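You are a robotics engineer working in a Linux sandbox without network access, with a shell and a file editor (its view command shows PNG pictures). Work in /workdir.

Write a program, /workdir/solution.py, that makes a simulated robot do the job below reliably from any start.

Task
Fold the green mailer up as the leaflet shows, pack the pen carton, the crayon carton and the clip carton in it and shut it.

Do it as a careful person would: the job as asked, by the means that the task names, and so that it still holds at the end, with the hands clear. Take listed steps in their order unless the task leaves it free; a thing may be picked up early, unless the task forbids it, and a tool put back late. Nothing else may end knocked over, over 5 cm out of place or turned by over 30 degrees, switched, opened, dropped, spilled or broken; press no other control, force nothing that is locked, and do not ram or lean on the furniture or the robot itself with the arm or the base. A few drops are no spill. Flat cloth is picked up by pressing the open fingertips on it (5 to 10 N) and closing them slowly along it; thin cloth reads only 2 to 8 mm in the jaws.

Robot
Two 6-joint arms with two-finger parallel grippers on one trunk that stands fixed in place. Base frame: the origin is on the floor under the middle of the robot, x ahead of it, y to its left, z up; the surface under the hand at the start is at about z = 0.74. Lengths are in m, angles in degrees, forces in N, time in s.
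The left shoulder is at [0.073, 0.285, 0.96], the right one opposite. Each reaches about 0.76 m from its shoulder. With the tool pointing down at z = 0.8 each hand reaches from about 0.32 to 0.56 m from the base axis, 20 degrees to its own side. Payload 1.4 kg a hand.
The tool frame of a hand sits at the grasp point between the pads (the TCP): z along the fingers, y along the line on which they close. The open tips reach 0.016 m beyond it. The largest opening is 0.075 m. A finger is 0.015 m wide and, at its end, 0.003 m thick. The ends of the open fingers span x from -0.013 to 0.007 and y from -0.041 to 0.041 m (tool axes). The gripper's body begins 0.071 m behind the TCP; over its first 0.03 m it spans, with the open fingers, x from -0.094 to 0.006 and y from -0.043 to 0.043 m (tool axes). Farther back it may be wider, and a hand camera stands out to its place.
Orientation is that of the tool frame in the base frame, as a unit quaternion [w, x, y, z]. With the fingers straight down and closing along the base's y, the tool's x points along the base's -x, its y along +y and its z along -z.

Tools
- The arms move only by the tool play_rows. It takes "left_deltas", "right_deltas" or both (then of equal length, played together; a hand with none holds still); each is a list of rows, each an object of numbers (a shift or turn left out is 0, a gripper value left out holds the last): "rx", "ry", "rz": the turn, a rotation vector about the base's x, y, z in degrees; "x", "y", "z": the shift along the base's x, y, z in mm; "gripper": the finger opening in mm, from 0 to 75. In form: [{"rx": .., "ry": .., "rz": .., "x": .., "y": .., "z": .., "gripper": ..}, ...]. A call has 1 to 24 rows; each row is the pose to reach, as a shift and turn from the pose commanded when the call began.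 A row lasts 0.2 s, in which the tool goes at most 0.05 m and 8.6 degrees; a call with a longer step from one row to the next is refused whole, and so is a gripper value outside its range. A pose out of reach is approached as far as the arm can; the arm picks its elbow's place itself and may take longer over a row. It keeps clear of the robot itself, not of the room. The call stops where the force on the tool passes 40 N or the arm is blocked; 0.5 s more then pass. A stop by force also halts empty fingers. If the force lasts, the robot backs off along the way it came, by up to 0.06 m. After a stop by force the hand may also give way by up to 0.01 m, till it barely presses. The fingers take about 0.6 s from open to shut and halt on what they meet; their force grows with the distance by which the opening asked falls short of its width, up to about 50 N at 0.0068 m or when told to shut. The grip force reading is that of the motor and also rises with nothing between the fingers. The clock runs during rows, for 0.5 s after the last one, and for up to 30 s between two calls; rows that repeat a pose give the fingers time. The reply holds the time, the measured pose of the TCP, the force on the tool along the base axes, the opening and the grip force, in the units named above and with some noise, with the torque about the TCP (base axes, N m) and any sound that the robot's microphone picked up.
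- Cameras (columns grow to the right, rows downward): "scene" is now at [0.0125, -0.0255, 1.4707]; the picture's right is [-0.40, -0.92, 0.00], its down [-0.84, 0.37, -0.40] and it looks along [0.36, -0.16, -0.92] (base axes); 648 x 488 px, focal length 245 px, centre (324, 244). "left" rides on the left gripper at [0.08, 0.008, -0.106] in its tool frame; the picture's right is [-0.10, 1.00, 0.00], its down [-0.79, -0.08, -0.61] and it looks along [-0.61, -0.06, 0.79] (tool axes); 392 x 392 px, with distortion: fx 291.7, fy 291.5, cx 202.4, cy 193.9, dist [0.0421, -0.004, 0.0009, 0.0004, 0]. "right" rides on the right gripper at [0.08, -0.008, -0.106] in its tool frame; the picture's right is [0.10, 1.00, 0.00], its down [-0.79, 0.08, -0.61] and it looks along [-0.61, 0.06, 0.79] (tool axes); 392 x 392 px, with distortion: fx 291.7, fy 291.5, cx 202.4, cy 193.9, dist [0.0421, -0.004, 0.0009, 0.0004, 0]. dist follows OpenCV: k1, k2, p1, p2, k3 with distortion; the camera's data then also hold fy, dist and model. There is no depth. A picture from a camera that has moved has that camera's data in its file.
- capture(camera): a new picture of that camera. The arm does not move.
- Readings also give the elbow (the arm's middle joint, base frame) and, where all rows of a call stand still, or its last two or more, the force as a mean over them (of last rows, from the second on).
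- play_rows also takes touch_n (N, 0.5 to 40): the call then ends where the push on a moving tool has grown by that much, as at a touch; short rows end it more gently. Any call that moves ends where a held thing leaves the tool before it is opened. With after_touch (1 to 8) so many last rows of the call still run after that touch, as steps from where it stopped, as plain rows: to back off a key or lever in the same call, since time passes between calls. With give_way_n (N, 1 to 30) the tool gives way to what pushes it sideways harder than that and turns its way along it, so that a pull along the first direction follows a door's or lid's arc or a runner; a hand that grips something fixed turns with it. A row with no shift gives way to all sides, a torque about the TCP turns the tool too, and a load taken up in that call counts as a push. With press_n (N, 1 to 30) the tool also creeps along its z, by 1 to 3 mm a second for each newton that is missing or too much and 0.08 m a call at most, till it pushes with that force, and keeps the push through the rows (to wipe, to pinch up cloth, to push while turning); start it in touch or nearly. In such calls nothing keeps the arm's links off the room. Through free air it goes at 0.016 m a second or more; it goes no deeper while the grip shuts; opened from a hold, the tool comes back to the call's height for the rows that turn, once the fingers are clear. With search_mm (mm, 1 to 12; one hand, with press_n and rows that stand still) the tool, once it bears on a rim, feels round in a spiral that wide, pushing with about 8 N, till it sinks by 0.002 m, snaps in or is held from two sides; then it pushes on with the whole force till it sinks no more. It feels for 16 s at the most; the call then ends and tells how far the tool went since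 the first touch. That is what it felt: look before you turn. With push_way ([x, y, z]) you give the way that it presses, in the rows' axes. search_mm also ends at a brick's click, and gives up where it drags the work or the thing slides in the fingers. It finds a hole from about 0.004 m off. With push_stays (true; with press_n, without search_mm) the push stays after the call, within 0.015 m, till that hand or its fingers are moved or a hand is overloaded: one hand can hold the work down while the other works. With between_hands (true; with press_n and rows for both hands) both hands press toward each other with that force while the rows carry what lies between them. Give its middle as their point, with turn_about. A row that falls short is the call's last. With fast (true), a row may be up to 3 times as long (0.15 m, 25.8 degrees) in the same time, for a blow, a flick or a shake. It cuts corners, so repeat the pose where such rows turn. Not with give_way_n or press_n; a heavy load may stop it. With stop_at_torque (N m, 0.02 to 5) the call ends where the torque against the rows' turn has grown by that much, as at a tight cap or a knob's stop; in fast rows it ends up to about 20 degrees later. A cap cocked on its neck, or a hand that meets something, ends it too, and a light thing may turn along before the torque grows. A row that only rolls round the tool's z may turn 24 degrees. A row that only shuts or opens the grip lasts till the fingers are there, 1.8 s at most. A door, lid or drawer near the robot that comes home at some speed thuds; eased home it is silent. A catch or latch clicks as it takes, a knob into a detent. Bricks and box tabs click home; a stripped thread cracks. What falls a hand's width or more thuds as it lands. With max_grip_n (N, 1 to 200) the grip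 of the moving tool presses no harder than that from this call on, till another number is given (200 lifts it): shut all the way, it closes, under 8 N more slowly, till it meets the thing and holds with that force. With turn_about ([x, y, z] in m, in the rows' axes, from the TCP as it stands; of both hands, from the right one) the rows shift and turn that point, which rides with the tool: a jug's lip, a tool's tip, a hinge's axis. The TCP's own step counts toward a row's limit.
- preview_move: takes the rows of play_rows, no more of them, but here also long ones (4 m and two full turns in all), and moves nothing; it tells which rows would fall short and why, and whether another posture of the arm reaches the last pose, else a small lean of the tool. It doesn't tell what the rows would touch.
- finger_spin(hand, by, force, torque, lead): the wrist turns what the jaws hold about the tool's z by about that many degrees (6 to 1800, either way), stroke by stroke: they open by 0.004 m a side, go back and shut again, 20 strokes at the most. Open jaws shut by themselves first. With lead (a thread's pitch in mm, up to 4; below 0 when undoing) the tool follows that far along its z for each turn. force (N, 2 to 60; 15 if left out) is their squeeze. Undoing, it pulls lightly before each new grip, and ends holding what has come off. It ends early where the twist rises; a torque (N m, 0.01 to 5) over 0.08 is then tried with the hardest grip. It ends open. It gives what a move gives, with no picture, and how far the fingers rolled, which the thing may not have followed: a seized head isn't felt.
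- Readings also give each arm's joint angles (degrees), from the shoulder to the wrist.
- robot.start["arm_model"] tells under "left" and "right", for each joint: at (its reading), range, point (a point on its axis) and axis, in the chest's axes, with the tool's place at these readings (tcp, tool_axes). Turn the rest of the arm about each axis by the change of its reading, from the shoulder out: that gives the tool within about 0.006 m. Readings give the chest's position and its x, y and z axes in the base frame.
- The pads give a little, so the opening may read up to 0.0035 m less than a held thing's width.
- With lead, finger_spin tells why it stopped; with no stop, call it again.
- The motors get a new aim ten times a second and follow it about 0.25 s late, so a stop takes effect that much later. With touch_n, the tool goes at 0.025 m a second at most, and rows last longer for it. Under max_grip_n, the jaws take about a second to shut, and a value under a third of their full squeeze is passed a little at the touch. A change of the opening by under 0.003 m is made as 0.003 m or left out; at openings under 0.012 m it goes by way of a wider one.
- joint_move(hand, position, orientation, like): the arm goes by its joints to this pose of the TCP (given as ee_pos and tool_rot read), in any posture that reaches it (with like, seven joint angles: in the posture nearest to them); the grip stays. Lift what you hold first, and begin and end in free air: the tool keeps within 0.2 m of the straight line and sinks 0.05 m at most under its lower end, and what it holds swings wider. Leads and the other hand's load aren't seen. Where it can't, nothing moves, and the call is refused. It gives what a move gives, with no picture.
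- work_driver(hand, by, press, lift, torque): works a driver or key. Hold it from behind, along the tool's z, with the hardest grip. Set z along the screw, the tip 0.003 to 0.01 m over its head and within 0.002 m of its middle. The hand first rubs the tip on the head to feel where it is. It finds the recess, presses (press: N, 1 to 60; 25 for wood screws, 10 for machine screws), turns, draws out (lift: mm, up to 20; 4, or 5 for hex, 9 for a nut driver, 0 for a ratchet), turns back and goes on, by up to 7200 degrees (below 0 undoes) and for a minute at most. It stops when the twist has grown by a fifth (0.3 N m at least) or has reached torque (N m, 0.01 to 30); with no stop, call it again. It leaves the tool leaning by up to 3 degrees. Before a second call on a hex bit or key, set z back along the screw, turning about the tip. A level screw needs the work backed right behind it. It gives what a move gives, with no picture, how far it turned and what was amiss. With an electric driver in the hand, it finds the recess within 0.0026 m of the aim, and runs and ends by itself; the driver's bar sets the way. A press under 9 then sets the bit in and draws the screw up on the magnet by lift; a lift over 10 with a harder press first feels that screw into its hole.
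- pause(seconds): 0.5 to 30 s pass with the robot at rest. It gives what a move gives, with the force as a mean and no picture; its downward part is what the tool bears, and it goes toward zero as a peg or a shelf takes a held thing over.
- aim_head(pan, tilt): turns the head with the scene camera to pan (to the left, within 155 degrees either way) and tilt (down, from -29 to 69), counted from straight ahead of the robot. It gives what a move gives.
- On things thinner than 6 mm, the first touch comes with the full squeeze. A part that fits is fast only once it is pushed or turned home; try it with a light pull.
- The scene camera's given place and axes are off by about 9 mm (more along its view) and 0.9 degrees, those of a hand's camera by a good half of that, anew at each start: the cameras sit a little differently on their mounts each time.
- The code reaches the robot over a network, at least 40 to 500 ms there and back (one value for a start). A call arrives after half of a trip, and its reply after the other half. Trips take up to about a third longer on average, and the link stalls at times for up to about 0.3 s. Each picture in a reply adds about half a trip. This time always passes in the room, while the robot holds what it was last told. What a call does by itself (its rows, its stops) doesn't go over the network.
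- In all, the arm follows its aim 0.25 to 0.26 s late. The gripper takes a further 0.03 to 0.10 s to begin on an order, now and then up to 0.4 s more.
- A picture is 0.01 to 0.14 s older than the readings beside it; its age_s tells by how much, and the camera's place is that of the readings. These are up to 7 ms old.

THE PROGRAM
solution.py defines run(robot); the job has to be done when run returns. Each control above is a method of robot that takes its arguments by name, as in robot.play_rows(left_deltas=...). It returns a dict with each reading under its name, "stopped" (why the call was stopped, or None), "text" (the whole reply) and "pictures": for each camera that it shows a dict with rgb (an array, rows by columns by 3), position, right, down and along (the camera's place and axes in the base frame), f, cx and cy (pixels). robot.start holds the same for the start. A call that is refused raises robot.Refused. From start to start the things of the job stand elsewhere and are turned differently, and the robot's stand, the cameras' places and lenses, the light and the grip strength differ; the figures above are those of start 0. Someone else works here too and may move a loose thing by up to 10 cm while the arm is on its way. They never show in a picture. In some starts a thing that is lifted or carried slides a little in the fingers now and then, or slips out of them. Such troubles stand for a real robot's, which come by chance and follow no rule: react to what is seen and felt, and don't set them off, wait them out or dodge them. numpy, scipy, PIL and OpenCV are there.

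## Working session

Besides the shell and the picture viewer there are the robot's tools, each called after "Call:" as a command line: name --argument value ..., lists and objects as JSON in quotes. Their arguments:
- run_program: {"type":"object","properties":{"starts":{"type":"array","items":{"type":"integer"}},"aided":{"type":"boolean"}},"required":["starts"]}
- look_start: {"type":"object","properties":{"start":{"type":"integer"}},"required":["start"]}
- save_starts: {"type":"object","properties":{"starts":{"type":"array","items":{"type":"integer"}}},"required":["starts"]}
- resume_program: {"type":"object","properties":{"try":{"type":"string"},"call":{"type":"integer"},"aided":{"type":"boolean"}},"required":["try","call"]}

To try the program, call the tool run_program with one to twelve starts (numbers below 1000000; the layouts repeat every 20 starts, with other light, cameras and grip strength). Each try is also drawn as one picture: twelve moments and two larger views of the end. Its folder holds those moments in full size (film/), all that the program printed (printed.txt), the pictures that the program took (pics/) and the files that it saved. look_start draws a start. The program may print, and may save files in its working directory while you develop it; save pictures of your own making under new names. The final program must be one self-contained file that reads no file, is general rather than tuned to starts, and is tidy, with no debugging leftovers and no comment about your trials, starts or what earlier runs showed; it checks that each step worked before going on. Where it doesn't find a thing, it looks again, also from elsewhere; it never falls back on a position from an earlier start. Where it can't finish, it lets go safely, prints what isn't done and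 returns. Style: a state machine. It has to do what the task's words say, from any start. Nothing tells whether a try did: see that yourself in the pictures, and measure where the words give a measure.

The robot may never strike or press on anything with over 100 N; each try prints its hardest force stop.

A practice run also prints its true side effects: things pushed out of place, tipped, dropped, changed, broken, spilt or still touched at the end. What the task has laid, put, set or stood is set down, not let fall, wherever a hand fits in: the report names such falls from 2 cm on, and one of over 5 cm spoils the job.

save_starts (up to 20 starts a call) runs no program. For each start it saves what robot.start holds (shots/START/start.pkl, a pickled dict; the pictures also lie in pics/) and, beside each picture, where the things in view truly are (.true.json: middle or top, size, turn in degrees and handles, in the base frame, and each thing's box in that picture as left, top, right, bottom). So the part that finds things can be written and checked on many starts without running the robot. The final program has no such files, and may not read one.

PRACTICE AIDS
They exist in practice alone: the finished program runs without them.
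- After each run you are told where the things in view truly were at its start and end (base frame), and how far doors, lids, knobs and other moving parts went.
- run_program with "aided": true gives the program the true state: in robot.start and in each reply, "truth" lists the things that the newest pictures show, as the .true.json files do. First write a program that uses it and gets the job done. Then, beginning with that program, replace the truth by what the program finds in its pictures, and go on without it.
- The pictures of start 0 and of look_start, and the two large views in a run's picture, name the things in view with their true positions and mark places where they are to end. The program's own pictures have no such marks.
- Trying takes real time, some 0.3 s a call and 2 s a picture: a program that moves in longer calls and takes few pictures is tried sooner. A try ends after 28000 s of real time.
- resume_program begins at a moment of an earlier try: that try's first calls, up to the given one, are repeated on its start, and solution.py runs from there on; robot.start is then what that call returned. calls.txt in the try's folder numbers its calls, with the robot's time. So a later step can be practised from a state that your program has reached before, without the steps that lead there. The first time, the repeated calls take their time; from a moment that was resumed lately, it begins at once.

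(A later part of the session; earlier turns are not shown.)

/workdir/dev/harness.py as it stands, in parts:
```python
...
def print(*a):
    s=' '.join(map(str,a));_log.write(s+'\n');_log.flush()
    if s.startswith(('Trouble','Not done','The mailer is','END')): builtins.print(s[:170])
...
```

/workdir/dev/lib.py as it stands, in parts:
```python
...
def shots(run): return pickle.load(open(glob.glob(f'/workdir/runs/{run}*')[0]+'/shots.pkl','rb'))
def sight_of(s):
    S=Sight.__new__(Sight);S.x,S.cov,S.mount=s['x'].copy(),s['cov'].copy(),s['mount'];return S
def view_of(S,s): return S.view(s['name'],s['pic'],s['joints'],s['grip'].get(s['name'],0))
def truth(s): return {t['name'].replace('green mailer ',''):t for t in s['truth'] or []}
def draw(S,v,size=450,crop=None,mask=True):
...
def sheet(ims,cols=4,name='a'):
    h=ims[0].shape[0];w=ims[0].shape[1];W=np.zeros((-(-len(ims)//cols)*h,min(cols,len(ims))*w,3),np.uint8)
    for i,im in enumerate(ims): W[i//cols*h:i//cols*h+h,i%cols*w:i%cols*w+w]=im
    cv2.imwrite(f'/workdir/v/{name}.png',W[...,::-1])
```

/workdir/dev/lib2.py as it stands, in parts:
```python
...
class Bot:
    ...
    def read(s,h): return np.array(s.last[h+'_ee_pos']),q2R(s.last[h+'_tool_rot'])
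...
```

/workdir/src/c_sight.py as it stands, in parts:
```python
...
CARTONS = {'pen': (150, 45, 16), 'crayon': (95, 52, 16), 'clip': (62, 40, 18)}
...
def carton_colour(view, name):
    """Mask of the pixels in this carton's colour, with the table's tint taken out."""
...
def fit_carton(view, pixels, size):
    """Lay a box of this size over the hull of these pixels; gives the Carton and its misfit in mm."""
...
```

Call:
run_program --starts '[1018,1017,2018,2009,2007,2000,2004,2006]' --aided true

```text
start 1018: the program ran to its end; ended at 760 s after 572 calls; force stops 0; side effects: none; picture: runs/105_start1018/film.png
truly, at the start (base frame, m): green mailer middle [0.39, -0.095, 0.741], turned -96.0 degrees; pen carton middle [0.6, 0.179, 0.748], turned -52.0 degrees; green mailer inside top [0.394, -0.095, 0.743], turned -96.0 degrees; crayon carton middle [0.48, 0.226, 0.748], turned -89.0 degrees; clip carton middle [0.448, -0.433, 0.749], turned -82.0 degrees; green mailer right outer wall middle [0.377, -0.234, 0.741], turned to -0.0 degrees (shut 90.0, open 0.0); green mailer right front ear middle [0.287, -0.211, 0.741], turned to -0.0 degrees (shut 90.0, open 0.0); green mailer right wall top middle [0.373, -0.274, 0.741], turned to 0.0 degrees (shut 90.0, open 0.0); green mailer right inner wall middle [0.369, -0.313, 0.741], turned to 0.0 degrees (shut 90.0, open 0.0); green mailer front wall middle [0.298, -0.086, 0.741], turned to -0.0 degrees (shut 90.0, open 0.0); green mailer right back ear middle [0.469, -0.228, 0.741], turned to 0.0 degrees (shut 90.0, open 0.0); green mailer back wall middle [0.483, -0.104, 0.741], turned to -0.0 degrees (shut 90.0, open 0.0); yellow t-shirt middle [0.578, 0.529, 0.772], its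 own corners (two of the hem, then the upper outer ends) [[0.499, 0.525, 0.741], [0.571, 0.533, 0.741], [0.627, 0.431, 0.741], [0.523, 0.606, 0.741]], the middle of its top edge [0.662, 0.507, 0.745], 21% lying open; green mailer right lid wing middle [0.562, -0.231, 0.741], turned to 0.0 degrees (shut 90.0, open 0.0); green mailer left front ear middle [0.311, 0.038, 0.741], turned to -0.0 degrees (shut 90.0, open 0.0); green mailer lid middle [0.574, -0.113, 0.741], turned to -0.0 degrees (shut 90.0, open 0.0)
truly, at the end (base frame, m): green mailer middle [0.37, -0.068, 0.741], turned -88.0 degrees; pen carton middle [0.521, 0.239, 0.748], turned -42.0 degrees; green mailer inside top [0.374, -0.068, 0.743], turned -88.0 degrees; crayon carton middle [0.437, 0.3, 0.748], turned -123.0 degrees; clip carton middle [0.448, -0.433, 0.749], turned -82.0 degrees; green mailer left lid wing middle [0.433, 0.053, 0.868], turned to 0.2 degrees (shut 90.0, open 0.0); green mailer left wall top middle [0.367, 0.032, 0.815], turned to 87.4 degrees (shut 90.0, open 0.0); green mailer left back ear middle [0.398, 0.033, 0.777], turned to 89.5 degrees (shut 90.0, open 0.0); green mailer right lid wing middle [0.434, -0.184, 0.869], turned to 15.4 degrees (shut 90.0, open 0.0); green mailer left outer wall middle [0.366, 0.035, 0.778], turned to 89.6 degrees (shut 90.0, open 0.0); green mailer left inner wall middle [0.367, 0.028, 0.779], turned to 92.1 degrees (shut 90.0, open 0.0); green mailer right wall top middle [0.374, -0.169, 0.815], turned to 88.9 degrees (shut 90.0, open 0.0); yellow t-shirt middle [0.578, 0.529, 0.772], its own corners (two of the hem, then the upper outer ends) [[0.499, 0.525, 0.741], [0.571, 0.533, 0.741], [0.627, 0.431, 0.741], [0.523, 0.606, 0.741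]], the middle of its top edge [0.662, 0.507, 0.745], 21% lying open; green mailer right outer wall middle [0.374, -0.172, 0.778], turned to 89.6 degrees (shut 90.0, open 0.0); green mailer right inner wall middle [0.373, -0.165, 0.779], turned to 90.6 degrees (shut 90.0, open 0.0); green mailer tuck flap middle [0.453, -0.066, 0.955], turned to -1.0 degrees (shut 90.0, open 0.0)
truly, parts that move: green mailer right outer wall turns from 90 (shut) to 0 (open) degrees: -0 at the start, -0 to 90.7 on the way, 89.6 at the end; green mailer right front ear turns from 90 (shut) to 0 (open) degrees: -0 at the start, -49.4 to 172 on the way, 89.6 at the end; green mailer right wall top turns from 90 (shut) to 0 (open) degrees: 0 at the start, 0 to 98.3 on the way, 88.9 at the end; green mailer right inner wall turns from 90 (shut) to 0 (open) degrees: 0 at the start, 0 to 107 on the way, 90.6 at the end; green mailer front wall turns from 90 (shut) to 0 (open) degrees: -0 at the start, -0 to 152.7 on the way, 89 at the end; green mailer right back ear turns from 90 (shut) to 0 (open) degrees: 0 at the start, -1.1 to 172 on the way, 89.6 at the end; green mailer back wall turns from 90 (shut) to 0 (open) degrees: -0 at the start, -0.1 to 135 on the way, 89.3 at the end; green mailer right lid wing turns from 90 (shut) to 0 (open) degrees: 0 at the start, 0 to 45.1 on the way, 15.4 at the end
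Not done: the pen carton is not packed; the crayon carton is not packed; the clip carton is not packed; the lid is not shut.
END 572

start 1017: the program ran to its end; ended at 867 s after 571 calls; force stops 0; side effects: none; picture: runs/105_start1017/film.png
truly, at the start (base frame, m): green mailer middle [0.393, -0.078, 0.741], turned -90.0 degrees; pen carton middle [0.544, 0.161, 0.748], turned -101.0 degrees; green mailer inside top [0.397, -0.078, 0.743], turned -90.0 degrees; crayon carton middle [0.435, 0.24, 0.748], turned -90.0 degrees; clip carton middle [0.405, -0.431, 0.749], turned -60.0 degrees; green mailer right front ear middle [0.302, -0.203, 0.741], turned to -0.0 degrees (shut 90.0, open 0.0); green mailer front wall middle [0.3, -0.078, 0.741], turned to 0.0 degrees (shut 90.0, open 0.0); green mailer right outer wall middle [0.393, -0.218, 0.741], turned to -0.0 degrees (shut 90.0, open 0.0); green mailer right wall top middle [0.394, -0.258, 0.741], turned to 0.0 degrees (shut 90.0, open 0.0); green mailer right inner wall middle [0.394, -0.297, 0.741], turned to 0.0 degrees (shut 90.0, open 0.0); green mailer right back ear middle [0.485, -0.202, 0.741], turned to 0.0 degrees (shut 90.0, open 0.0); green mailer left front ear middle [0.3, 0.047, 0.741], turned to -0.0 degrees (shut 90.0, open 0.0); green mailer back wall middle [0.486, -0.077, 0.741], turned to -0.0 degrees (shut 90.0, open 0.0); yellow t-shirt middle [0.528, 0.529, 0.772], its own corners (two of the hem, then the upper outer ends) [[0.449, 0.525, 0.741], [0.521, 0.533, 0.741], [0.577, 0.431, 0.741], [0.473, 0.606, 0.741]], the middle of its top edge [0.612, 0.507, 0.745], 21% lying open; green mailer left outer wall middle [0.392, 0.062, 0.741], turned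 to -0.0 degrees (shut 90.0, open 0.0); green mailer left wall top middle [0.392, 0.102, 0.741], turned to 0.0 degrees (shut 90.0, open 0.0)
truly, at the end (base frame, m): green mailer middle [0.379, -0.04, 0.741], turned -88.0 degrees; green mailer right wall top middle [0.382, -0.14, 0.815], turned to 89.6 degrees (shut 90.0, open 0.0); green mailer left wall top middle [0.375, 0.061, 0.815], turned to 86.8 degrees (shut 90.0, open 0.0); green mailer right outer wall middle [0.383, -0.143, 0.778], turned to 89.6 degrees (shut 90.0, open 0.0); green mailer left outer wall middle [0.375, 0.064, 0.778], turned to 89.6 degrees (shut 90.0, open 0.0); green mailer right inner wall middle [0.382, -0.136, 0.779], turned to 89.8 degrees (shut 90.0, open 0.0); green mailer right lid wing middle [0.384, -0.131, 0.785], turned to 91.2 degrees (shut 90.0, open 0.0); green mailer left inner wall middle [0.375, 0.057, 0.779], turned to 92.6 degrees (shut 90.0, open 0.0); green mailer left lid wing middle [0.377, 0.052, 0.785], turned to 91.1 degrees (shut 90.0, open 0.0); green mailer lid middle [0.379, -0.04, 0.812], turned to 91.4 degrees (shut 90.0, open 0.0); green mailer front wall middle [0.322, -0.042, 0.778], turned to 89.3 degrees (shut 90.0, open 0.0); green mailer back wall middle [0.435, -0.038, 0.778], turned to 91.0 degrees (shut 90.0, open 0.0); sealed card mailer middle [0.593, -0.48, 0.744], turned -93.0 degrees; yellow t-shirt middle [0.528, 0.529, 0.772], its own corners (two of the hem, then the upper outer ends) [[0.449, 0.525, 0.741], [0.521, 0.533, 0.741], [0.577, 0.431, 0.741], [0.473, 0.606, 0.741]], the middle of its top edge [0.612, 0.507, 0.745], 21% lying open
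truly, parts that move: green mailer right front ear turns from 90 (shut) to 0 (open) degrees: -0 at the start, -57.9 to 172 on the way, 89.6 at the end; green mailer front wall turns from 90 (shut) to 0 (open) degrees: 0 at the start, 0 to 155.2 on the way, 89.3 at the end; green mailer right outer wall turns from 90 (shut) to 0 (open) degrees: -0 at the start, -0 to 90.7 on the way, 89.6 at the end; green mailer right wall top turns from 90 (shut) to 0 (open) degrees: 0 at the start, 0 to 98.9 on the way, 89.6 at the end; green mailer right inner wall turns from 90 (shut) to 0 (open) degrees: 0 at the start, 0 to 97.8 on the way, 89.8 at the end; green mailer right back ear turns from 90 (shut) to 0 (open) degrees: 0 at the start, -1.2 to 172 on the way, 89.5 at the end; green mailer left front ear turns from 90 (shut) to 0 (open) degrees: -0 at the start, -57.9 to 172 on the way, 89.5 at the end; green mailer back wall turns from 90 (shut) to 0 (open) degrees: -0 at the start, -0.3 to 135.1 on the way, 91 at the end
Trouble in "pack": what was held has left the fingers
The mailer is folded, packed and shut.
END 571 bw=91 fw=89 lfe=90 liw=93 llw=91 low=90 lwt=87 lid=91 rfe=90 riw=90 rlw=91 row=90 rwt=90 tf=88 @379,-40,2

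start 2018: the program ran to its end; ended at 801 s after 543 calls; force stops 0; side effects: none; picture: runs/105_start2018/film.png
truly, at the start (base frame, m): green mailer middle [0.39, -0.095, 0.741], turned -96.0 degrees; pen carton middle [0.6, 0.179, 0.748], turned -52.0 degrees; green mailer inside top [0.394, -0.095, 0.743], turned -96.0 degrees; crayon carton middle [0.48, 0.226, 0.748], turned -89.0 degrees; clip carton middle [0.448, -0.433, 0.749], turned -82.0 degrees; green mailer right outer wall middle [0.377, -0.234, 0.741], turned to -0.0 degrees (shut 90.0, open 0.0); green mailer right front ear middle [0.287, -0.211, 0.741], turned to -0.0 degrees (shut 90.0, open 0.0); green mailer right wall top middle [0.373, -0.274, 0.741], turned to 0.0 degrees (shut 90.0, open 0.0); green mailer right inner wall middle [0.369, -0.313, 0.741], turned to 0.0 degrees (shut 90.0, open 0.0); green mailer front wall middle [0.298, -0.086, 0.741], turned to -0.0 degrees (shut 90.0, open 0.0); green mailer right back ear middle [0.469, -0.228, 0.741], turned to 0.0 degrees (shut 90.0, open 0.0); green mailer back wall middle [0.483, -0.104, 0.741], turned to -0.0 degrees (shut 90.0, open 0.0); green mailer right lid wing middle [0.562, -0.231, 0.741], turned to 0.0 degrees (shut 90.0, open 0.0); green mailer left front ear middle [0.311, 0.038, 0.741], turned to -0.0 degrees (shut 90.0, open 0.0); green mailer lid middle [0.574, -0.113, 0.741], turned to -0.0 degrees (shut 90.0, open 0.0); green mailer left outer wall middle [0.404, 0.044, 0.741], turned to -0.0 degrees (shut 90.0, open 0.0)
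truly, at the end (base frame, m): green mailer middle [0.371, -0.067, 0.741], turned -88.0 degrees; pen carton middle [0.519, 0.24, 0.748], turned -47.0 degrees; green mailer inside top [0.375, -0.067, 0.743], turned -88.0 degrees; crayon carton middle [0.428, 0.295, 0.748], turned -102.0 degrees; clip carton middle [0.448, -0.433, 0.749], turned -82.0 degrees; green mailer left lid wing middle [0.435, 0.054, 0.868], turned to 0.2 degrees (shut 90.0, open 0.0); green mailer left wall top middle [0.368, 0.033, 0.815], turned to 88.4 degrees (shut 90.0, open 0.0); green mailer left back ear middle [0.4, 0.034, 0.777], turned to 89.5 degrees (shut 90.0, open 0.0); green mailer left outer wall middle [0.368, 0.036, 0.778], turned to 89.6 degrees (shut 90.0, open 0.0); green mailer left inner wall middle [0.368, 0.029, 0.779], turned to 91.0 degrees (shut 90.0, open 0.0); green mailer right lid wing middle [0.436, -0.184, 0.869], turned to 14.1 degrees (shut 90.0, open 0.0); green mailer right wall top middle [0.375, -0.168, 0.815], turned to 89.4 degrees (shut 90.0, open 0.0); green mailer right front ear middle [0.343, -0.169, 0.777], turned to 89.6 degrees (shut 90.0, open 0.0); green mailer tuck flap middle [0.456, -0.065, 0.955], turned to -1.0 degrees (shut 90.0, open 0.0); green mailer right outer wall middle [0.375, -0.171, 0.778], turned to 89.6 degrees (shut 90.0, open 0.0); green mailer lid middle [0.439, -0.065, 0.869], turned to -10.0 degrees (shut 90.0, open 0.0)
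truly, parts that move: green mailer right outer wall turns from 90 (shut) to 0 (open) degrees: -0 at the start, -0 to 90.7 on the way, 89.6 at the end; green mailer right front ear turns from 90 (shut) to 0 (open) degrees: -0 at the start, -52 to 172 on the way, 89.6 at the end; green mailer right wall top turns from 90 (shut) to 0 (open) degrees: 0 at the start, 0 to 98.2 on the way, 89.4 at the end; green mailer right inner wall turns from 90 (shut) to 0 (open) degrees: 0 at the start, 0 to 101.2 on the way, 90 at the end; green mailer front wall turns from 90 (shut) to 0 (open) degrees: -0 at the start, -0 to 153.5 on the way, 89.1 at the end; green mailer right back ear turns from 90 (shut) to 0 (open) degrees: 0 at the start, -1.3 to 172 on the way, 89.6 at the end; green mailer back wall turns from 90 (shut) to 0 (open) degrees: -0 at the start, -0.1 to 135.1 on the way, 89.3 at the end; green mailer right lid wing turns from 90 (shut) to 0 (open) degrees: 0 at the start, 0 to 40.4 on the way, 14.1 at the end
Not done: the pen carton is not packed; the crayon carton is not packed; the clip carton is not packed; the lid is not shut.
END 543

start 2009: the program ran to its end; ended at 907 s after 690 calls; force stops 1, the hardest at 40 N; side effects: none; picture: runs/105_start2009/film.png
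truly, at the start (base frame, m): green mailer middle [0.443, -0.155, 0.741], turned -96.0 degrees; pen carton middle [0.658, 0.149, 0.748], turned -81.0 degrees; green mailer inside top [0.447, -0.155, 0.743], turned -96.0 degrees; crayon carton middle [0.446, 0.18, 0.748], turned -109.0 degrees; clip carton middle [0.455, -0.49, 0.749], turned -90.0 degrees; green mailer right front ear middle [0.34, -0.27, 0.741], turned to -0.0 degrees (shut 90.0, open 0.0); green mailer front wall middle [0.351, -0.146, 0.741], turned to 0.0 degrees (shut 90.0, open 0.0); green mailer left front ear middle [0.364, -0.021, 0.741], turned to -0.0 degrees (shut 90.0, open 0.0); green mailer right outer wall middle [0.43, -0.294, 0.741], turned to -0.0 degrees (shut 90.0, open 0.0); green mailer right wall top middle [0.426, -0.334, 0.741], turned to 0.0 degrees (shut 90.0, open 0.0); green mailer right inner wall middle [0.422, -0.373, 0.741], turned to 0.0 degrees (shut 90.0, open 0.0); green mailer left wall top middle [0.461, 0.024, 0.741], turned to 0.0 degrees (shut 90.0, open 0.0); green mailer left outer wall middle [0.457, -0.015, 0.741], turned to -0.0 degrees (shut 90.0, open 0.0); green mailer left inner wall middle [0.464, 0.063, 0.741], turned to 0.0 degrees (shut 90.0, open 0.0); green mailer right back ear middle [0.522, -0.288, 0.741], turned to 0.0 degrees (shut 90.0, open 0.0); green mailer back wall middle [0.536, -0.164, 0.741], turned to -0.0 degrees (shut 90.0, open 0.0)
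truly, at the end (base frame, m): green mailer middle [0.365, -0.036, 0.741], turned -83.0 degrees; green mailer left wall top middle [0.353, 0.063, 0.815], turned to 88.5 degrees (shut 90.0, open 0.0); green mailer right wall top middle [0.377, -0.136, 0.815], turned to 87.9 degrees (shut 90.0, open 0.0); green mailer left outer wall middle [0.353, 0.067, 0.778], turned to 89.6 degrees (shut 90.0, open 0.0); green mailer right outer wall middle [0.377, -0.139, 0.778], turned to 89.6 degrees (shut 90.0, open 0.0); green mailer left lid wing middle [0.356, 0.056, 0.785], turned to 89.2 degrees (shut 90.0, open 0.0); green mailer left inner wall middle [0.354, 0.059, 0.779], turned to 90.9 degrees (shut 90.0, open 0.0); green mailer right lid wing middle [0.378, -0.128, 0.785], turned to 89.2 degrees (shut 90.0, open 0.0); green mailer right inner wall middle [0.377, -0.132, 0.779], turned to 91.5 degrees (shut 90.0, open 0.0); green mailer lid middle [0.365, -0.036, 0.812], turned to 91.4 degrees (shut 90.0, open 0.0); green mailer front wall middle [0.309, -0.043, 0.778], turned to 89.3 degrees (shut 90.0, open 0.0); green mailer back wall middle [0.42, -0.03, 0.778], turned to 91.0 degrees (shut 90.0, open 0.0); yellow t-shirt middle [0.578, 0.479, 0.772], its own corners (two of the hem, then the upper outer ends) [[0.499, 0.475, 0.741], [0.571, 0.483, 0.741], [0.627, 0.381, 0.741], [0.523, 0.556, 0.741]], the middle of its top edge [0.662, 0.457, 0.745], 21% lying open; sealed card mailer middle [0.642, -0.52, 0.744], turned -93.0 degrees
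truly, parts that move: green mailer right front ear turns from 90 (shut) to 0 (open) degrees: -0 at the start, -69.3 to 172 on the way, 89.6 at the end; green mailer front wall turns from 90 (shut) to 0 (open) degrees: 0 at the start, 0 to 158.7 on the way, 89.3 at the end; green mailer left front ear turns from 90 (shut) to 0 (open) degrees: -0 at the start, -69.3 to 172 on the way, 89.5 at the end; green mailer right outer wall turns from 90 (shut) to 0 (open) degrees: -0 at the start, -0.2 to 90.6 on the way, 89.6 at the end; green mailer right wall top turns from 90 (shut) to 0 (open) degrees: 0 at the start, -0.1 to 98.9 on the way, 87.9 at the end; green mailer right inner wall turns from 90 (shut) to 0 (open) degrees: 0 at the start, 0 to 111.3 on the way, 91.5 at the end; green mailer left wall top turns from 90 (shut) to 0 (open) degrees: 0 at the start, -0.1 to 98.8 on the way, 88.5 at the end; green mailer left outer wall turns from 90 (shut) to 0 (open) degrees: -0 at the start, -0 to 90.4 on the way, 89.6 at the end
Trouble in "front wall": a move was broken off: stopped in row 3 (left hand): the force on the tool passed its limit at 40 N (the readings are from after the stop); the c
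Trouble in "front wall": the front wall stands at only 68 degrees
The mailer is folded, packed and shut.
END 690 bw=91 fw=89 lfe=90 liw=91 llw=89 low=90 lwt=88 lid=91 rfe=90 riw=92 rlw=89 row=90 rwt=88 tf=88 @365,-36,7

start 2007: the program ran to its end; ended at 814 s after 586 calls; force stops 0; side effects: none; picture: runs/105_start2007/film.png
truly, at the start (base frame, m): green mailer middle [0.343, -0.058, 0.741], turned -88.0 degrees; pen carton middle [0.587, 0.24, 0.748], turned -112.0 degrees; green mailer inside top [0.347, -0.058, 0.743], turned -88.0 degrees; crayon carton middle [0.41, 0.269, 0.748], turned -100.0 degrees; clip carton middle [0.397, -0.392, 0.749], turned -79.0 degrees; green mailer right outer wall middle [0.347, -0.198, 0.741], turned to -0.0 degrees (shut 90.0, open 0.0); green mailer right wall top middle [0.349, -0.238, 0.741], turned to 0.0 degrees (shut 90.0, open 0.0); green mailer right back ear middle [0.438, -0.18, 0.741], turned to 0.0 degrees (shut 90.0, open 0.0); green mailer right inner wall middle [0.35, -0.277, 0.741], turned to 0.0 degrees (shut 90.0, open 0.0); green mailer left front ear middle [0.247, 0.064, 0.741], turned to -0.0 degrees (shut 90.0, open 0.0); green mailer right front ear middle [0.255, -0.186, 0.741], turned to -0.0 degrees (shut 90.0, open 0.0); green mailer left outer wall middle [0.338, 0.082, 0.741], turned to -0.0 degrees (shut 90.0, open 0.0); green mailer left wall top middle [0.337, 0.122, 0.741], turned to 0.0 degrees (shut 90.0, open 0.0); green mailer left inner wall middle [0.335, 0.161, 0.741], turned to 0.0 degrees (shut 90.0, open 0.0); green mailer back wall middle [0.436, -0.055, 0.741], turned to -0.0 degrees (shut 90.0, open 0.0); green mailer right lid wing middle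 [0.53, -0.171, 0.741], turned to 0.0 degrees (shut 90.0, open 0.0)
truly, at the end (base frame, m): green mailer middle [0.362, -0.032, 0.741], turned -80.0 degrees; green mailer left wall top middle [0.344, 0.067, 0.815], turned to 86.5 degrees (shut 90.0, open 0.0); green mailer right wall top middle [0.381, -0.13, 0.815], turned to 88.5 degrees (shut 90.0, open 0.0); green mailer left outer wall middle [0.344, 0.07, 0.778], turned to 89.6 degrees (shut 90.0, open 0.0); green mailer right outer wall middle [0.381, -0.134, 0.778], turned to 89.6 degrees (shut 90.0, open 0.0); green mailer left lid wing middle [0.348, 0.059, 0.785], turned to 89.6 degrees (shut 90.0, open 0.0); green mailer left inner wall middle [0.345, 0.063, 0.779], turned to 92.9 degrees (shut 90.0, open 0.0); green mailer right inner wall middle [0.38, -0.127, 0.779], turned to 91.0 degrees (shut 90.0, open 0.0); green mailer right lid wing middle [0.381, -0.122, 0.785], turned to 90.8 degrees (shut 90.0, open 0.0); green mailer lid middle [0.363, -0.032, 0.812], turned to 91.4 degrees (shut 90.0, open 0.0); green mailer front wall middle [0.306, -0.042, 0.778], turned to 89.3 degrees (shut 90.0, open 0.0); green mailer back wall middle [0.417, -0.022, 0.778], turned to 91.0 degrees (shut 90.0, open 0.0); sealed card mailer middle [0.643, -0.459, 0.744], turned -88.0 degrees; yellow t-shirt middle [0.528, 0.579, 0.772], its own corners (two of the hem, then the upper outer ends) [[0.449, 0.575, 0.741], [0.521, 0.583, 0.741], [0.577, 0.481, 0.741], [0.473, 0.656, 0.741]], the middle of its top edge [0.612, 0.557, 0.745], 21% lying open
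truly, parts that move: green mailer right outer wall turns from 90 (shut) to 0 (open) degrees: -0 at the start, -0 to 90.6 on the way, 89.6 at the end; green mailer right wall top turns from 90 (shut) to 0 (open) degrees: 0 at the start, -0.1 to 98.9 on the way, 88.5 at the end; green mailer right back ear turns from 90 (shut) to 0 (open) degrees: 0 at the start, -0.7 to 172 on the way, 89.5 at the end; green mailer right inner wall turns from 90 (shut) to 0 (open) degrees: 0 at the start, -0.1 to 105 on the way, 91 at the end; green mailer left front ear turns from 90 (shut) to 0 (open) degrees: -0 at the start, -60.6 to 172 on the way, 89.5 at the end; green mailer right front ear turns from 90 (shut) to 0 (open) degrees: -0 at the start, -60.6 to 172 on the way, 89.6 at the end; green mailer left outer wall turns from 90 (shut) to 0 (open) degrees: -0 at the start, -0 to 90.5 on the way, 89.6 at the end; green mailer left wall top turns from 90 (shut) to 0 (open) degrees: 0 at the start, -0.1 to 98.7 on the way, 86.5 at the end
Trouble in "first flaps": the tuck flap stands at only 20 degrees
The mailer is folded, packed and shut.
END 586 bw=91 fw=89 liw=93 llw=90 low=90 lwt=86 lid=91 rfe=90 riw=91 rlw=91 row=90 rwt=88 tf=88 @362,-32,10

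start 2000: the program ran to its end; ended at 783 s after 577 calls; force stops 0; side effects: none; picture: runs/105_start2000/film.png
truly, at the start (base frame, m): green mailer middle [0.251, -0.135, 0.741], turned -78.0 degrees; pen carton middle [0.467, 0.143, 0.748], turned -126.0 degrees; green mailer inside top [0.255, -0.134, 0.743], turned -78.0 degrees; crayon carton middle [0.331, 0.182, 0.748], turned -78.0 degrees; clip carton middle [0.324, -0.485, 0.749], turned -90.0 degrees; green mailer left wall top middle [0.213, 0.041, 0.741], turned to 0.0 degrees (shut 90.0, open 0.0); green mailer left back ear middle [0.314, 0.007, 0.741], turned to 0.0 degrees (shut 90.0, open 0.0); green mailer left inner wall middle [0.205, 0.079, 0.741], turned to 0.0 degrees (shut 90.0, open 0.0); green mailer left outer wall middle [0.222, 0.002, 0.741], turned to -0.0 degrees (shut 90.0, open 0.0); green mailer right back ear middle [0.368, -0.238, 0.741], turned to 0.0 degrees (shut 90.0, open 0.0); green mailer left lid wing middle [0.406, 0.02, 0.741], turned to 0.0 degrees (shut 90.0, open 0.0); green mailer right outer wall middle [0.281, -0.272, 0.741], turned to -0.0 degrees (shut 90.0, open 0.0); green mailer right wall top middle [0.29, -0.311, 0.741], turned to 0.0 degrees (shut 90.0, open 0.0); green mailer back wall middle [0.342, -0.115, 0.741], turned to -0.0 degrees (shut 90.0, open 0.0); green mailer right inner wall middle [0.298, -0.349, 0.741], turned to 0.0 degrees (shut 90.0, open 0.0); green mailer right lid wing middle [0.457, -0.212, 0.741], turned to 0.0 degrees (shut 90.0, open 0.0)
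truly, at the end (base frame, m): green mailer middle [0.379, -0.041, 0.741], turned -83.0 degrees; green mailer left wall top middle [0.368, 0.059, 0.815], turned to 86.8 degrees (shut 90.0, open 0.0); green mailer right wall top middle [0.391, -0.14, 0.815], turned to 89.3 degrees (shut 90.0, open 0.0); green mailer left outer wall middle [0.367, 0.062, 0.778], turned to 89.6 degrees (shut 90.0, open 0.0); green mailer left inner wall middle [0.368, 0.055, 0.779], turned to 92.7 degrees (shut 90.0, open 0.0); green mailer right outer wall middle [0.391, -0.144, 0.778], turned to 89.6 degrees (shut 90.0, open 0.0); green mailer right lid wing middle [0.392, -0.132, 0.785], turned to 89.2 degrees (shut 90.0, open 0.0); green mailer right inner wall middle [0.39, -0.137, 0.779], turned to 90.1 degrees (shut 90.0, open 0.0); green mailer lid middle [0.379, -0.041, 0.812], turned to 91.4 degrees (shut 90.0, open 0.0); green mailer front wall middle [0.323, -0.047, 0.778], turned to 89.3 degrees (shut 90.0, open 0.0); yellow t-shirt middle [0.428, 0.479, 0.772], its own corners (two of the hem, then the upper outer ends) [[0.349, 0.475, 0.741], [0.421, 0.483, 0.741], [0.477, 0.381, 0.741], [0.373, 0.556, 0.741]], the middle of its top edge [0.512, 0.457, 0.745], 21% lying open; green mailer back wall middle [0.435, -0.034, 0.778], turned to 91.0 degrees (shut 90.0, open 0.0); sealed card mailer middle [0.494, -0.526, 0.744], turned -94.0 degrees
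truly, parts that move: green mailer left wall top turns from 90 (shut) to 0 (open) degrees: 0 at the start, -0.1 to 98.7 on the way, 86.8 at the end; green mailer left back ear turns from 90 (shut) to 0 (open) degrees: 0 at the start, -3.8 to 172 on the way, 89.6 at the end; green mailer left inner wall turns from 90 (shut) to 0 (open) degrees: 0 at the start, 0 to 106.5 on the way, 92.7 at the end; green mailer left outer wall turns from 90 (shut) to 0 (open) degrees: -0 at the start, -0 to 90.5 on the way, 89.6 at the end; green mailer right back ear turns from 90 (shut) to 0 (open) degrees: 0 at the start, -1.5 to 172 on the way, 89.6 at the end; green mailer left lid wing turns from 90 (shut) to 0 (open) degrees: 0 at the start, -2.2 to 164.5 on the way, 89.2 at the end; green mailer right outer wall turns from 90 (shut) to 0 (open) degrees: -0 at the start, -0 to 90.7 on the way, 89.6 at the end; green mailer right wall top turns from 90 (shut) to 0 (open) degrees: 0 at the start, 0 to 98.7 on the way, 89.3 at the end
The mailer is folded, packed and shut.
END 577 bw=91 fw=89 lfe=90 liw=93 llw=89 low=90 lwt=87 lid=91 rfe=90 riw=90 rlw=89 row=90 rwt=89 tf=88 @379,-41,7

start 2004: the program ran to its end; ended at 715 s after 535 calls; force stops 0; side effects: none; picture: runs/105_start2004/film.png
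truly, at the start (base frame, m): green mailer middle [0.368, 0.064, 0.741], turned -85.0 degrees; pen carton middle [0.607, 0.337, 0.748], turned -65.0 degrees; green mailer inside top [0.372, 0.064, 0.743], turned -85.0 degrees; crayon carton middle [0.433, 0.381, 0.748], turned -100.0 degrees; clip carton middle [0.434, -0.288, 0.749], turned -73.0 degrees; green mailer right front ear middle [0.289, -0.069, 0.741], turned to -0.0 degrees (shut 90.0, open 0.0); green mailer front wall middle [0.276, 0.055, 0.741], turned to 0.0 degrees (shut 90.0, open 0.0); green mailer right outer wall middle [0.381, -0.075, 0.741], turned to -0.0 degrees (shut 90.0, open 0.0); green mailer right wall top middle [0.385, -0.115, 0.741], turned to 0.0 degrees (shut 90.0, open 0.0); green mailer left wall top middle [0.351, 0.243, 0.741], turned to 0.0 degrees (shut 90.0, open 0.0); green mailer left inner wall middle [0.347, 0.282, 0.741], turned to 0.0 degrees (shut 90.0, open 0.0); green mailer left outer wall middle [0.355, 0.203, 0.741], turned to -0.0 degrees (shut 90.0, open 0.0); green mailer right inner wall middle [0.389, -0.154, 0.741], turned to 0.0 degrees (shut 90.0, open 0.0); green mailer left front ear middle [0.265, 0.18, 0.741], turned to -0.0 degrees (shut 90.0, open 0.0); green mailer right back ear middle [0.471, -0.052, 0.741], turned to 0.0 degrees (shut 90.0, open 0.0); green mailer left back ear middle [0.447, 0.197, 0.741], turned to 0.0 degrees (shut 90.0, open 0.0)
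truly, at the end (base frame, m): green mailer middle [0.354, -0.023, 0.741], turned -77.0 degrees; green mailer left wall top middle [0.332, 0.075, 0.815], turned to 89.6 degrees (shut 90.0, open 0.0); green mailer right wall top middle [0.376, -0.121, 0.815], turned to 86.0 degrees (shut 90.0, open 0.0); green mailer right outer wall middle [0.376, -0.124, 0.778], turned to 89.6 degrees (shut 90.0, open 0.0); green mailer left outer wall middle [0.331, 0.078, 0.778], turned to 89.6 degrees (shut 90.0, open 0.0); green mailer right inner wall middle [0.375, -0.117, 0.779], turned to 93.5 degrees (shut 90.0, open 0.0); green mailer left lid wing middle [0.336, 0.068, 0.785], turned to 89.2 degrees (shut 90.0, open 0.0); green mailer left inner wall middle [0.333, 0.071, 0.779], turned to 89.9 degrees (shut 90.0, open 0.0); green mailer lid middle [0.354, -0.023, 0.812], turned to 91.4 degrees (shut 90.0, open 0.0); green mailer front wall middle [0.298, -0.035, 0.778], turned to 89.3 degrees (shut 90.0, open 0.0); green mailer back wall middle [0.408, -0.011, 0.778], turned to 91.0 degrees (shut 90.0, open 0.0); sealed card mailer middle [0.617, -0.351, 0.744], turned -96.0 degrees
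truly, parts that move: green mailer right front ear turns from 90 (shut) to 0 (open) degrees: -0 at the start, -59.3 to 172 on the way, 89.5 at the end; green mailer front wall turns from 90 (shut) to 0 (open) degrees: 0 at the start, 0 to 155.3 on the way, 89.3 at the end; green mailer right outer wall turns from 90 (shut) to 0 (open) degrees: -0 at the start, -0.7 to 90.6 on the way, 89.6 at the end; green mailer right wall top turns from 90 (shut) to 0 (open) degrees: 0 at the start, 0 to 98.9 on the way, 86 at the end; green mailer left wall top turns from 90 (shut) to 0 (open) degrees: 0 at the start, 0 to 98.9 on the way, 89.6 at the end; green mailer left inner wall turns from 90 (shut) to 0 (open) degrees: 0 at the start, 0 to 99.7 on the way, 89.9 at the end; green mailer left outer wall turns from 90 (shut) to 0 (open) degrees: -0 at the start, -0 to 90.5 on the way, 89.6 at the end; green mailer right inner wall turns from 90 (shut) to 0 (open) degrees: 0 at the start, 0 to 110.9 on the way, 93.5 at the end
The mailer is folded, packed and shut.
END 535 bw=91 fw=89 lfe=90 liw=90 llw=89 low=90 lwt=90 lid=91 rfe=90 riw=94 rlw=91 row=90 rwt=86 tf=88 @354,-23,13

start 2006: the program ran to its end; ended at 789 s after 599 calls; force stops 0; side effects: none; picture: runs/105_start2006/film.png
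truly, at the start (base frame, m): green mailer middle [0.314, -0.077, 0.741], turned -109.0 degrees; pen carton middle [0.561, 0.159, 0.748], turned -116.0 degrees; green mailer inside top [0.318, -0.079, 0.743], turned -109.0 degrees; crayon carton middle [0.385, 0.24, 0.748], turned -90.0 degrees; clip carton middle [0.375, -0.431, 0.749], turned -88.0 degrees; green mailer left outer wall middle [0.36, 0.055, 0.741], turned to -0.0 degrees (shut 90.0, open 0.0); green mailer left wall top middle [0.373, 0.092, 0.741], turned to 0.0 degrees (shut 90.0, open 0.0); green mailer left front ear middle [0.269, 0.071, 0.741], turned to -0.0 degrees (shut 90.0, open 0.0); green mailer left inner wall middle [0.386, 0.129, 0.741], turned to 0.0 degrees (shut 90.0, open 0.0); green mailer left back ear middle [0.442, 0.01, 0.741], turned to 0.0 degrees (shut 90.0, open 0.0); green mailer front wall middle [0.226, -0.047, 0.741], turned to 0.0 degrees (shut 90.0, open 0.0); green mailer right outer wall middle [0.268, -0.21, 0.741], turned to -0.0 degrees (shut 90.0, open 0.0); green mailer right back ear middle [0.359, -0.226, 0.741], turned to 0.0 degrees (shut 90.0, open 0.0); green mailer right wall top middle [0.255, -0.247, 0.741], turned to 0.0 degrees (shut 90.0, open 0.0); green mailer right front ear middle [0.186, -0.165, 0.741], turned to -0.0 degrees (shut 90.0, open 0.0); green mailer back wall middle [0.402, -0.108, 0.741], turned to -0.0 degrees (shut 90.0, open 0.0)
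truly, at the end (base frame, m): green mailer middle [0.385, -0.03, 0.741], turned -83.0 degrees; green mailer left wall top middle [0.373, 0.07, 0.815], turned to 86.3 degrees (shut 90.0, open 0.0); green mailer right wall top middle [0.397, -0.129, 0.815], turned to 87.4 degrees (shut 90.0, open 0.0); green mailer left outer wall middle [0.372, 0.073, 0.778], turned to 89.6 degrees (shut 90.0, open 0.0); green mailer right outer wall middle [0.398, -0.132, 0.778], turned to 89.6 degrees (shut 90.0, open 0.0); green mailer left inner wall middle [0.373, 0.066, 0.779], turned to 93.2 degrees (shut 90.0, open 0.0); green mailer right lid wing middle [0.398, -0.121, 0.785], turned to 89.2 degrees (shut 90.0, open 0.0); green mailer right inner wall middle [0.397, -0.125, 0.779], turned to 92.0 degrees (shut 90.0, open 0.0); green mailer lid middle [0.385, -0.029, 0.812], turned to 91.4 degrees (shut 90.0, open 0.0); green mailer front wall middle [0.328, -0.036, 0.778], turned to 89.3 degrees (shut 90.0, open 0.0); green mailer back wall middle [0.44, -0.023, 0.778], turned to 91.0 degrees (shut 90.0, open 0.0); sealed card mailer middle [0.574, -0.485, 0.744], turned -102.0 degrees; yellow t-shirt middle [0.478, 0.529, 0.772], its own corners (two of the hem, then the upper outer ends) [[0.399, 0.525, 0.741], [0.471, 0.533, 0.741], [0.527, 0.431, 0.741], [0.423, 0.606, 0.741]], the middle of its top edge [0.562, 0.507, 0.745], 21% lying open
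truly, parts that move: green mailer left outer wall turns from 90 (shut) to 0 (open) degrees: -0 at the start, -0 to 90.5 on the way, 89.6 at the end; green mailer left wall top turns from 90 (shut) to 0 (open) degrees: 0 at the start, 0 to 98.7 on the way, 86.3 at the end; green mailer left front ear turns from 90 (shut) to 0 (open) degrees: -0 at the start, -48.8 to 172 on the way, 89.5 at the end; green mailer left inner wall turns from 90 (shut) to 0 (open) degrees: 0 at the start, -0.1 to 108.5 on the way, 93.2 at the end; green mailer left back ear turns from 90 (shut) to 0 (open) degrees: 0 at the start, -3.1 to 172 on the way, 89.6 at the end; green mailer front wall turns from 90 (shut) to 0 (open) degrees: 0 at the start, 0 to 152.6 on the way, 89.3 at the end; green mailer right outer wall turns from 90 (shut) to 0 (open) degrees: -0 at the start, -0.2 to 90.7 on the way, 89.6 at the end; green mailer right back ear turns from 90 (shut) to 0 (open) degrees: 0 at the start, -1.2 to 172 on the way, 89.5 at the end
Trouble in "pack": what was held has left the fingers
The mailer is folded, packed and shut.
END 599 bw=91 fw=89 lfe=90 liw=93 llw=91 low=90 lwt=86 lid=91 rfe=90 riw=92 rlw=89 row=90 rwt=87 tf=88 @385,-30,7
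```

```bash
cd /workdir; grep -A40 "## pack" runs/105_start1018/log.txt | head -44 | cut -c1-160; echo; grep -B12 -A12 "Trouble in" runs/105_start2009/log.txt | cut -c1-190; echo; grep -B10 -A14 "Trouble in" runs/105_start2007/log.txt | cut -c1-190
```

```text
## pack 374
  L seek fw=89 @362,-78,-0 d-8,-10,-2 0.88
  carton pen [606.6 164.3 748. ] 129.71678747760322 [150.  45.  16.] True
    drawn  @370,-68,2 | l [133 337  16] F [-2  1 -2] g0
## pack 383
  L seek  @362,-78,-0 d-8,-10,-2 0.89
  carton pen [536.2 219.8 748. ] 135.32979991261934 [150.  45.  16.] True
    drawn  @370,-68,2 | l [129 336  18] F [-2  0 -2] g0
## pack 392
  L seek  @362,-77,-0 d-8,-9,-2 0.90
  carton pen [530.1 221.1 748. ] 134.68267940851672 [150.  45.  16.] True
    drawn  @370,-68,2 | l [126 337  18] F [-2  0  0] g0
## pack 401
  L seek  @362,-77,-0 d-8,-9,-2 0.90
  carton pen [527.  221.2 748. ] 135.86702270322766 [150.  45.  16.] False
  close None None
## pack 411
  L seek  @362,-77,-0 d-8,-9,-2 0.90
  carton pen [527.  221.2 748. ] 135.84920350395237 [150.  45.  16.] False
  close None None
## pack 421
  L seek  @362,-77,-0 d-8,-9,-2 0.90
  carton pen [527.2 221.1 748. ] 134.99947944335253 [150.  45.  16.] True
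    drawn  @370,-68,2 | l [125 337  18] F [-2  0  0] g0
## pack 430
  L seek  @362,-77,-0 d-8,-9,-2 0.90
  carton pen [526.  221.4 748. ] 136.33637283011402 [150.  45.  16.] False
  close None None
## pack 440
  L seek  @362,-77,-0 d-8,-9,-2 0.90
  carton pen [526.  221.4 748. ] 136.31297449043956 [150.  45.  16.] False
  close None None
## pack 450
  L seek  @362,-77,-0 d-8,-9,-2 0.89
  carton pen [526.1 221.4 748. ] 136.35884874035082 [150.  45.  16.] False
  close None None
## pack 460
  L seek  @362,-77,-0 d-8,-9,-2 0.91
  carton pen [526.4 221.4 748. ] 135.30092581277466 [150.  45.  16.] True
    drawn  @370,-68,2 | l [127 336  18] F [-2  0 -2] g0
## pack 469
  L seek  @362,-77,-0 d-8,-9,-2 0.90
  carton pen [525.9 221.4 748. ] 136.3189337938862 [150.  45.  16.] False
  close None None

  L inspect  @428,-43,1 d5,-0,-0 0.80
## front wall 140
  L approach bw=61 @429,-44,1 d6,-1,0 0.78
  L inspect  @397,-38,-1 d6,-0,1 0.73
  L approach bw=55 lid=-9 tf=-1 @397,-38,-1 d6,-0,1 0.78
  L hold  @397,-38,-1 d6,-0,1 0.70
    held at [-2.2  3.2  1.8]
    engaged fw=23 @392,-38,-2 | r [-119  -61   10] F [ 3  1 -5] g50
    up fw=66 @399,-43,2 tilt3 | r [-66 -68  57] F [4 0 1] g37
  L flatten_front lid=-9~-13 @405,-41,2 d6,2,-0 0.63 tilt3
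  L flatten_front fw=117~123 lid=-9~-13 @414,-47,7 d6,-0,0 0.84
  !! 167 {'stopped in row 3 (left hand)': 'the force on the tool passed its limit at 40 N (the readings are from after the stop); the commanded pose is now the measured one'}
Trouble in "front wall": a move was broken off: stopped in row 3 (left hand): the force on the tool passed its limit at 40 N (the readings are from after the stop); the commanded pose is now
   at ['state_front_wall', 'flatten_front', 'move', 'play', 'send']
    bw=56 fw=132 lid=-9 rlw=18 @416,-48,9
## recover 170
  L state_recover fw=70~124 @430,-51,14 d5,-0,0 0.72
  L inspect  @430,-51,14 d5,-0,0 0.92
## front wall 191
  L approach  @431,-51,14 d6,0,0 0.96
  L inspect  @398,-39,5 d4,1,0 0.85
  L approach  @399,-40,6 d5,0,1 0.90
  L inspect  @388,-36,2 d4,0,1 0.80
  L approach  @388,-36,2 d4,0,1 0.77
  L hold  @389,-35,2 d5,1,1 0.73
    held at [-2.6  3.1  2.5]
    engaged  @384,-36,1 | r [-81 -67  52] F [ 2  1 -4] g42
    up fw=91 @384,-36,1 | r [-57 -64  64] F [ 3  1 -2] g39
  L flatten_front fw=91~68 @389,-36,2 d5,0,1 0.88
  L flatten_front fw=134~68 lid=-9~-14 @390,-36,2 d6,0,1 0.95
Trouble in "front wall": the front wall stands at only 68 degrees
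   at ['state_front_wall', 'flatten_front', 'require']
    bw=52 fw=134 lid=-9 rlw=18 @384,-36,1
## recover 230
  L state_recover  @390,-37,2 d5,0,1 0.84
  L inspect  @390,-37,2 d5,0,1 0.83
## front wall 255
  L approach fw=74 lid=-9~-13 @390,-36,2 d5,1,1 0.90
  L hold lid=-9~-13 @390,-37,2 d5,0,1 0.74
    held at [-3.4  2.1  2.6]
    engaged  @385,-37,1 | r [-74 -67  54] F [ 1  0 -1] g39
    up fw=82 @385,-37,1 | r [-66 -66  57] F [1 0 2] g39
  L flatten_front fw=82~67 lid=-9~-13 @390,-37,2 d5,0,1 0.86

    down  @353,-76,-1 | r [-1  0 38] F [ 0 -1 -5] g40
  inside clip 2718 [-18.6 -37.8  21.8  29.8]
## pack 431
  L inspect  @359,-78,-2 d6,-2,-1 0.79
## first flaps 435
  L approach  @359,-78,-1 d6,-2,-0 0.81
    gripped lid=-7 @377,-35,-3 | l [ 70  81 130] F [ 1  0 -4] g2
  L grip_lid  @383,-36,-3 d6,-1,-0 0.81
    rolled tf=95 @378,-33,-2 | r [ 39 -66 186] F [ 2  3 -3] g2
  L bend_tuck tf=49~20 @386,-35,-2 d6,-2,-0 0.69 tilt1
Trouble in "first flaps": the tuck flap stands at only 20 degrees
   at ['state_first_flaps', 'bend_tuck', 'require']
    bw=90 lbe=90 lfe=90 liw=93 low=90 lwt=87 lid=-7 rbe=90 riw=91 rlw=13 row=90 rwt=89 tf=49 @380,-33,-2 tilt1
## recover 455
  L state_recover tf=49~20 @385,-35,-2 d5,-2,-0 0.76
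  L inspect  @386,-35,-2 d6,-2,-0 0.71
## first flaps 475
  L approach  @386,-35,-2 d6,-2,-0 0.60
    gripped  @384,-32,-3 | l [ 75  81 136] F [ 0  0 -4] g2
  L grip_lid  @390,-34,-4 d6,-2,-1 0.62
      a68/67+0.0 tf=70 @384,-32,-3 | r [ 29 -22 210] F [-1  0  0] g50
      a88/86+-0.4 tf=90 @384,-32,-3 | r [ 23 -22 194] F [-1  0 -3] g50
      a106/106+-1.0 tf=110 @384,-32,-3 | r [ 24 -22 178] F [ 0  0 -4] g50
      a119/124+-1.3 tf=125 @384,-32,-3 | r [ 29 -22 168] F [ 2  1 -5] g50
      a121/124+-0.9  @384,-32,-3 | r [ 30 -23 167] F [ 1  0 -4] g50
```

```bash
cd /workdir; cat > /tmp/a.py <<'EOF'
exec(open('/workdir/dev/lib.py').read())
SS=shots('105_start1018');ims=[]
for s in [s for s in SS if 404<s['n']<=411 and s['name']=='left']:
    S=sight_of(s);v=view_of(S,s)
    m=carton_colour(v,'pen');ims+=[draw(S,v,400)]
    rows, cols = np.nonzero(m)
    pixels = np.c_[cols, rows].astype(float)
    c,e=fit_carton(v,pixels,CARTONS['pen']);print(s['n'],len(rows),c and (c.centre,np.degrees(c.heading)),e,truth(s).get('pen carton',{}).get('centre'))
ims.append(cv2.resize(np.dstack([m*255]*3),(400,400)))
sheet(ims,4)
EOF
python3 /tmp/a.py
```

```text
407 2463 (array([529.6, 221. , 748. ]), np.float64(135.84990763175065)) 1.0243896667238193 [0.522, 0.239, 0.748]
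409 1599 (array([529.8, 220.3, 748. ]), np.float64(135.74775704018165)) 1.2488635021785361 [0.522, 0.239, 0.748]
411 3061 None inf [0.522, 0.239, 0.748]
```

View /workdir/v/a.png

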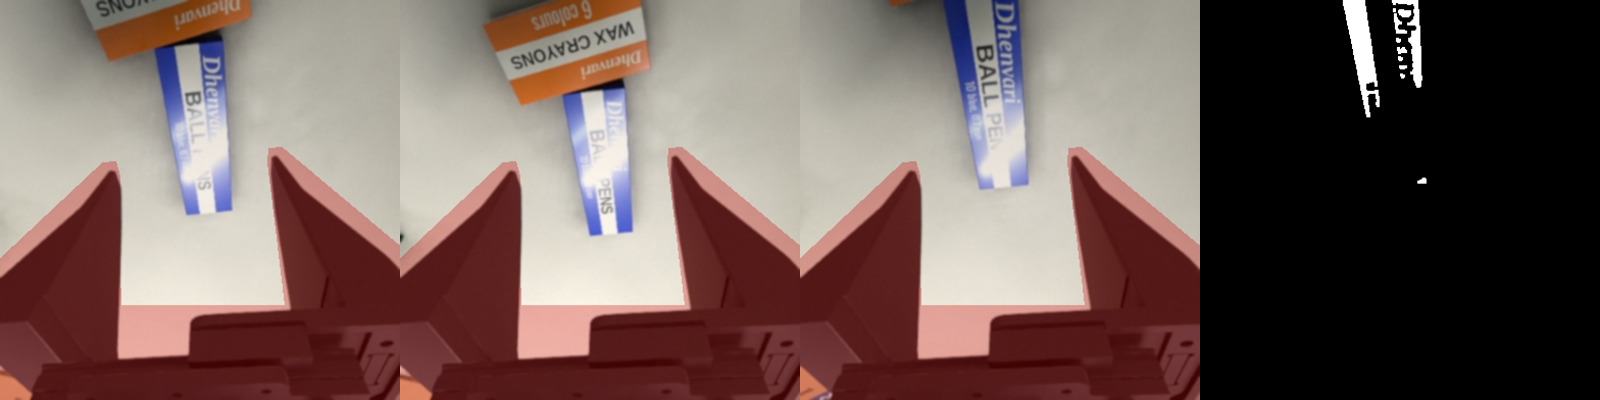

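```bash
cd /workdir; for d in runs/10[2345]_*; do grep -B3 -A3 'Trouble in "pack"' $d/log.txt | grep -v "^  L\|bw=\|^## " | cut -c1-130 | sed "s/^/${d: -4} /"; done
```

```text
1004   carton clip [ 432.9 -292.3  749. ] 103.57031730825523 [62. 40. 18.] False
1004   close [ 431.4 -295.7  749. ] 105.61696231121633
1004     gripped  @355,35,1 | r [  69 -326    4] F [ 1 -1 -2] g0
1004 Trouble in "pack": the carton is not between the fingers
1004    at ['state_pack', 'pack', 'pick_up', 'require_carton']
1010   close [494.9 211.5 748. ] 71.9841193247704
1010     gripped  @359,-60,0 | l [129 283   3] F [0 0 0] g45
1010   !! 370 {'stopped in row 5 (left hand)': 'the held thing left the tool; the commanded pose is now the measured one'}
1010 Trouble in "pack": what was held has left the fingers
1010    at ['state_pack', 'pack', 'put_in', 'move', 'play', 'send']
1003   carton clip [ 433.5 -335.1  749. ] 107.10986785792919 [62. 40. 18.] False
1003   close [ 432.4 -339.4  749. ] 108.96157294242894
1003     gripped  @370,-25,1 | r [  43 -322    1] F [ 0  0 -1] g0
1003 Trouble in "pack": the carton is not between the fingers
1003    at ['state_pack', 'pack', 'pick_up', 'require_carton']
1006   close [548.7 161.  748. ] 57.715425260862375
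1006     gripped  @374,-74,1 | l [185 238   3] F [0 0 0] g45
1006   !! 376 {'stopped in row 5 (left hand)': 'the held thing left the tool; the commanded pose is now the measured one'}
1006 Trouble in "pack": what was held has left the fingers
1006    at ['state_pack', 'pack', 'put_in', 'move', 'play', 'send']
1019   close [ 314.3 -446.2  749. ] 87.96934229880246
1019     gripped  @357,-69,2 | r [ -49 -370    3] F [ 0  0 -1] g40
1019   !! 457 {'stopped in row 5 (right hand)': 'the held thing left the tool; the commanded pose is now the measured one'}
1019 Trouble in "pack": what was held has left the fingers
1019    at ['state_pack', 'pack', 'put_in', 'swing', 'play', 'send']
1017   close [426.8 295.5 748. ] 90.40368013851122
1017     gripped  @370,-83,-1 | l [ 61 373   0] F [-1  0  2] g52
1017   !! 387 {'stopped in row 5 (left hand)': 'the held thing left the tool; the commanded pose is now the measured one'}
1017 Trouble in "pack": what was held has left the fingers
1017    at ['state_pack', 'pack', 'put_in', 'move', 'play', 'send']
2006     gripped  @369,-73,1 | r [  -3 -362    0] F [-1  1  1] g40
2006     beside  @369,-73,1 | r [ -30 -237   29] F [-1  1  3] g40
2006   !! 428 {'stopped in row 5 (right hand)': 'the held thing left the tool; the commanded pose is now the measured one'}
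2006 Trouble in "pack": what was held has left the fingers
2006    at ['state_pack', 'pack', 'put_in', 'move', 'play', 'send']
```

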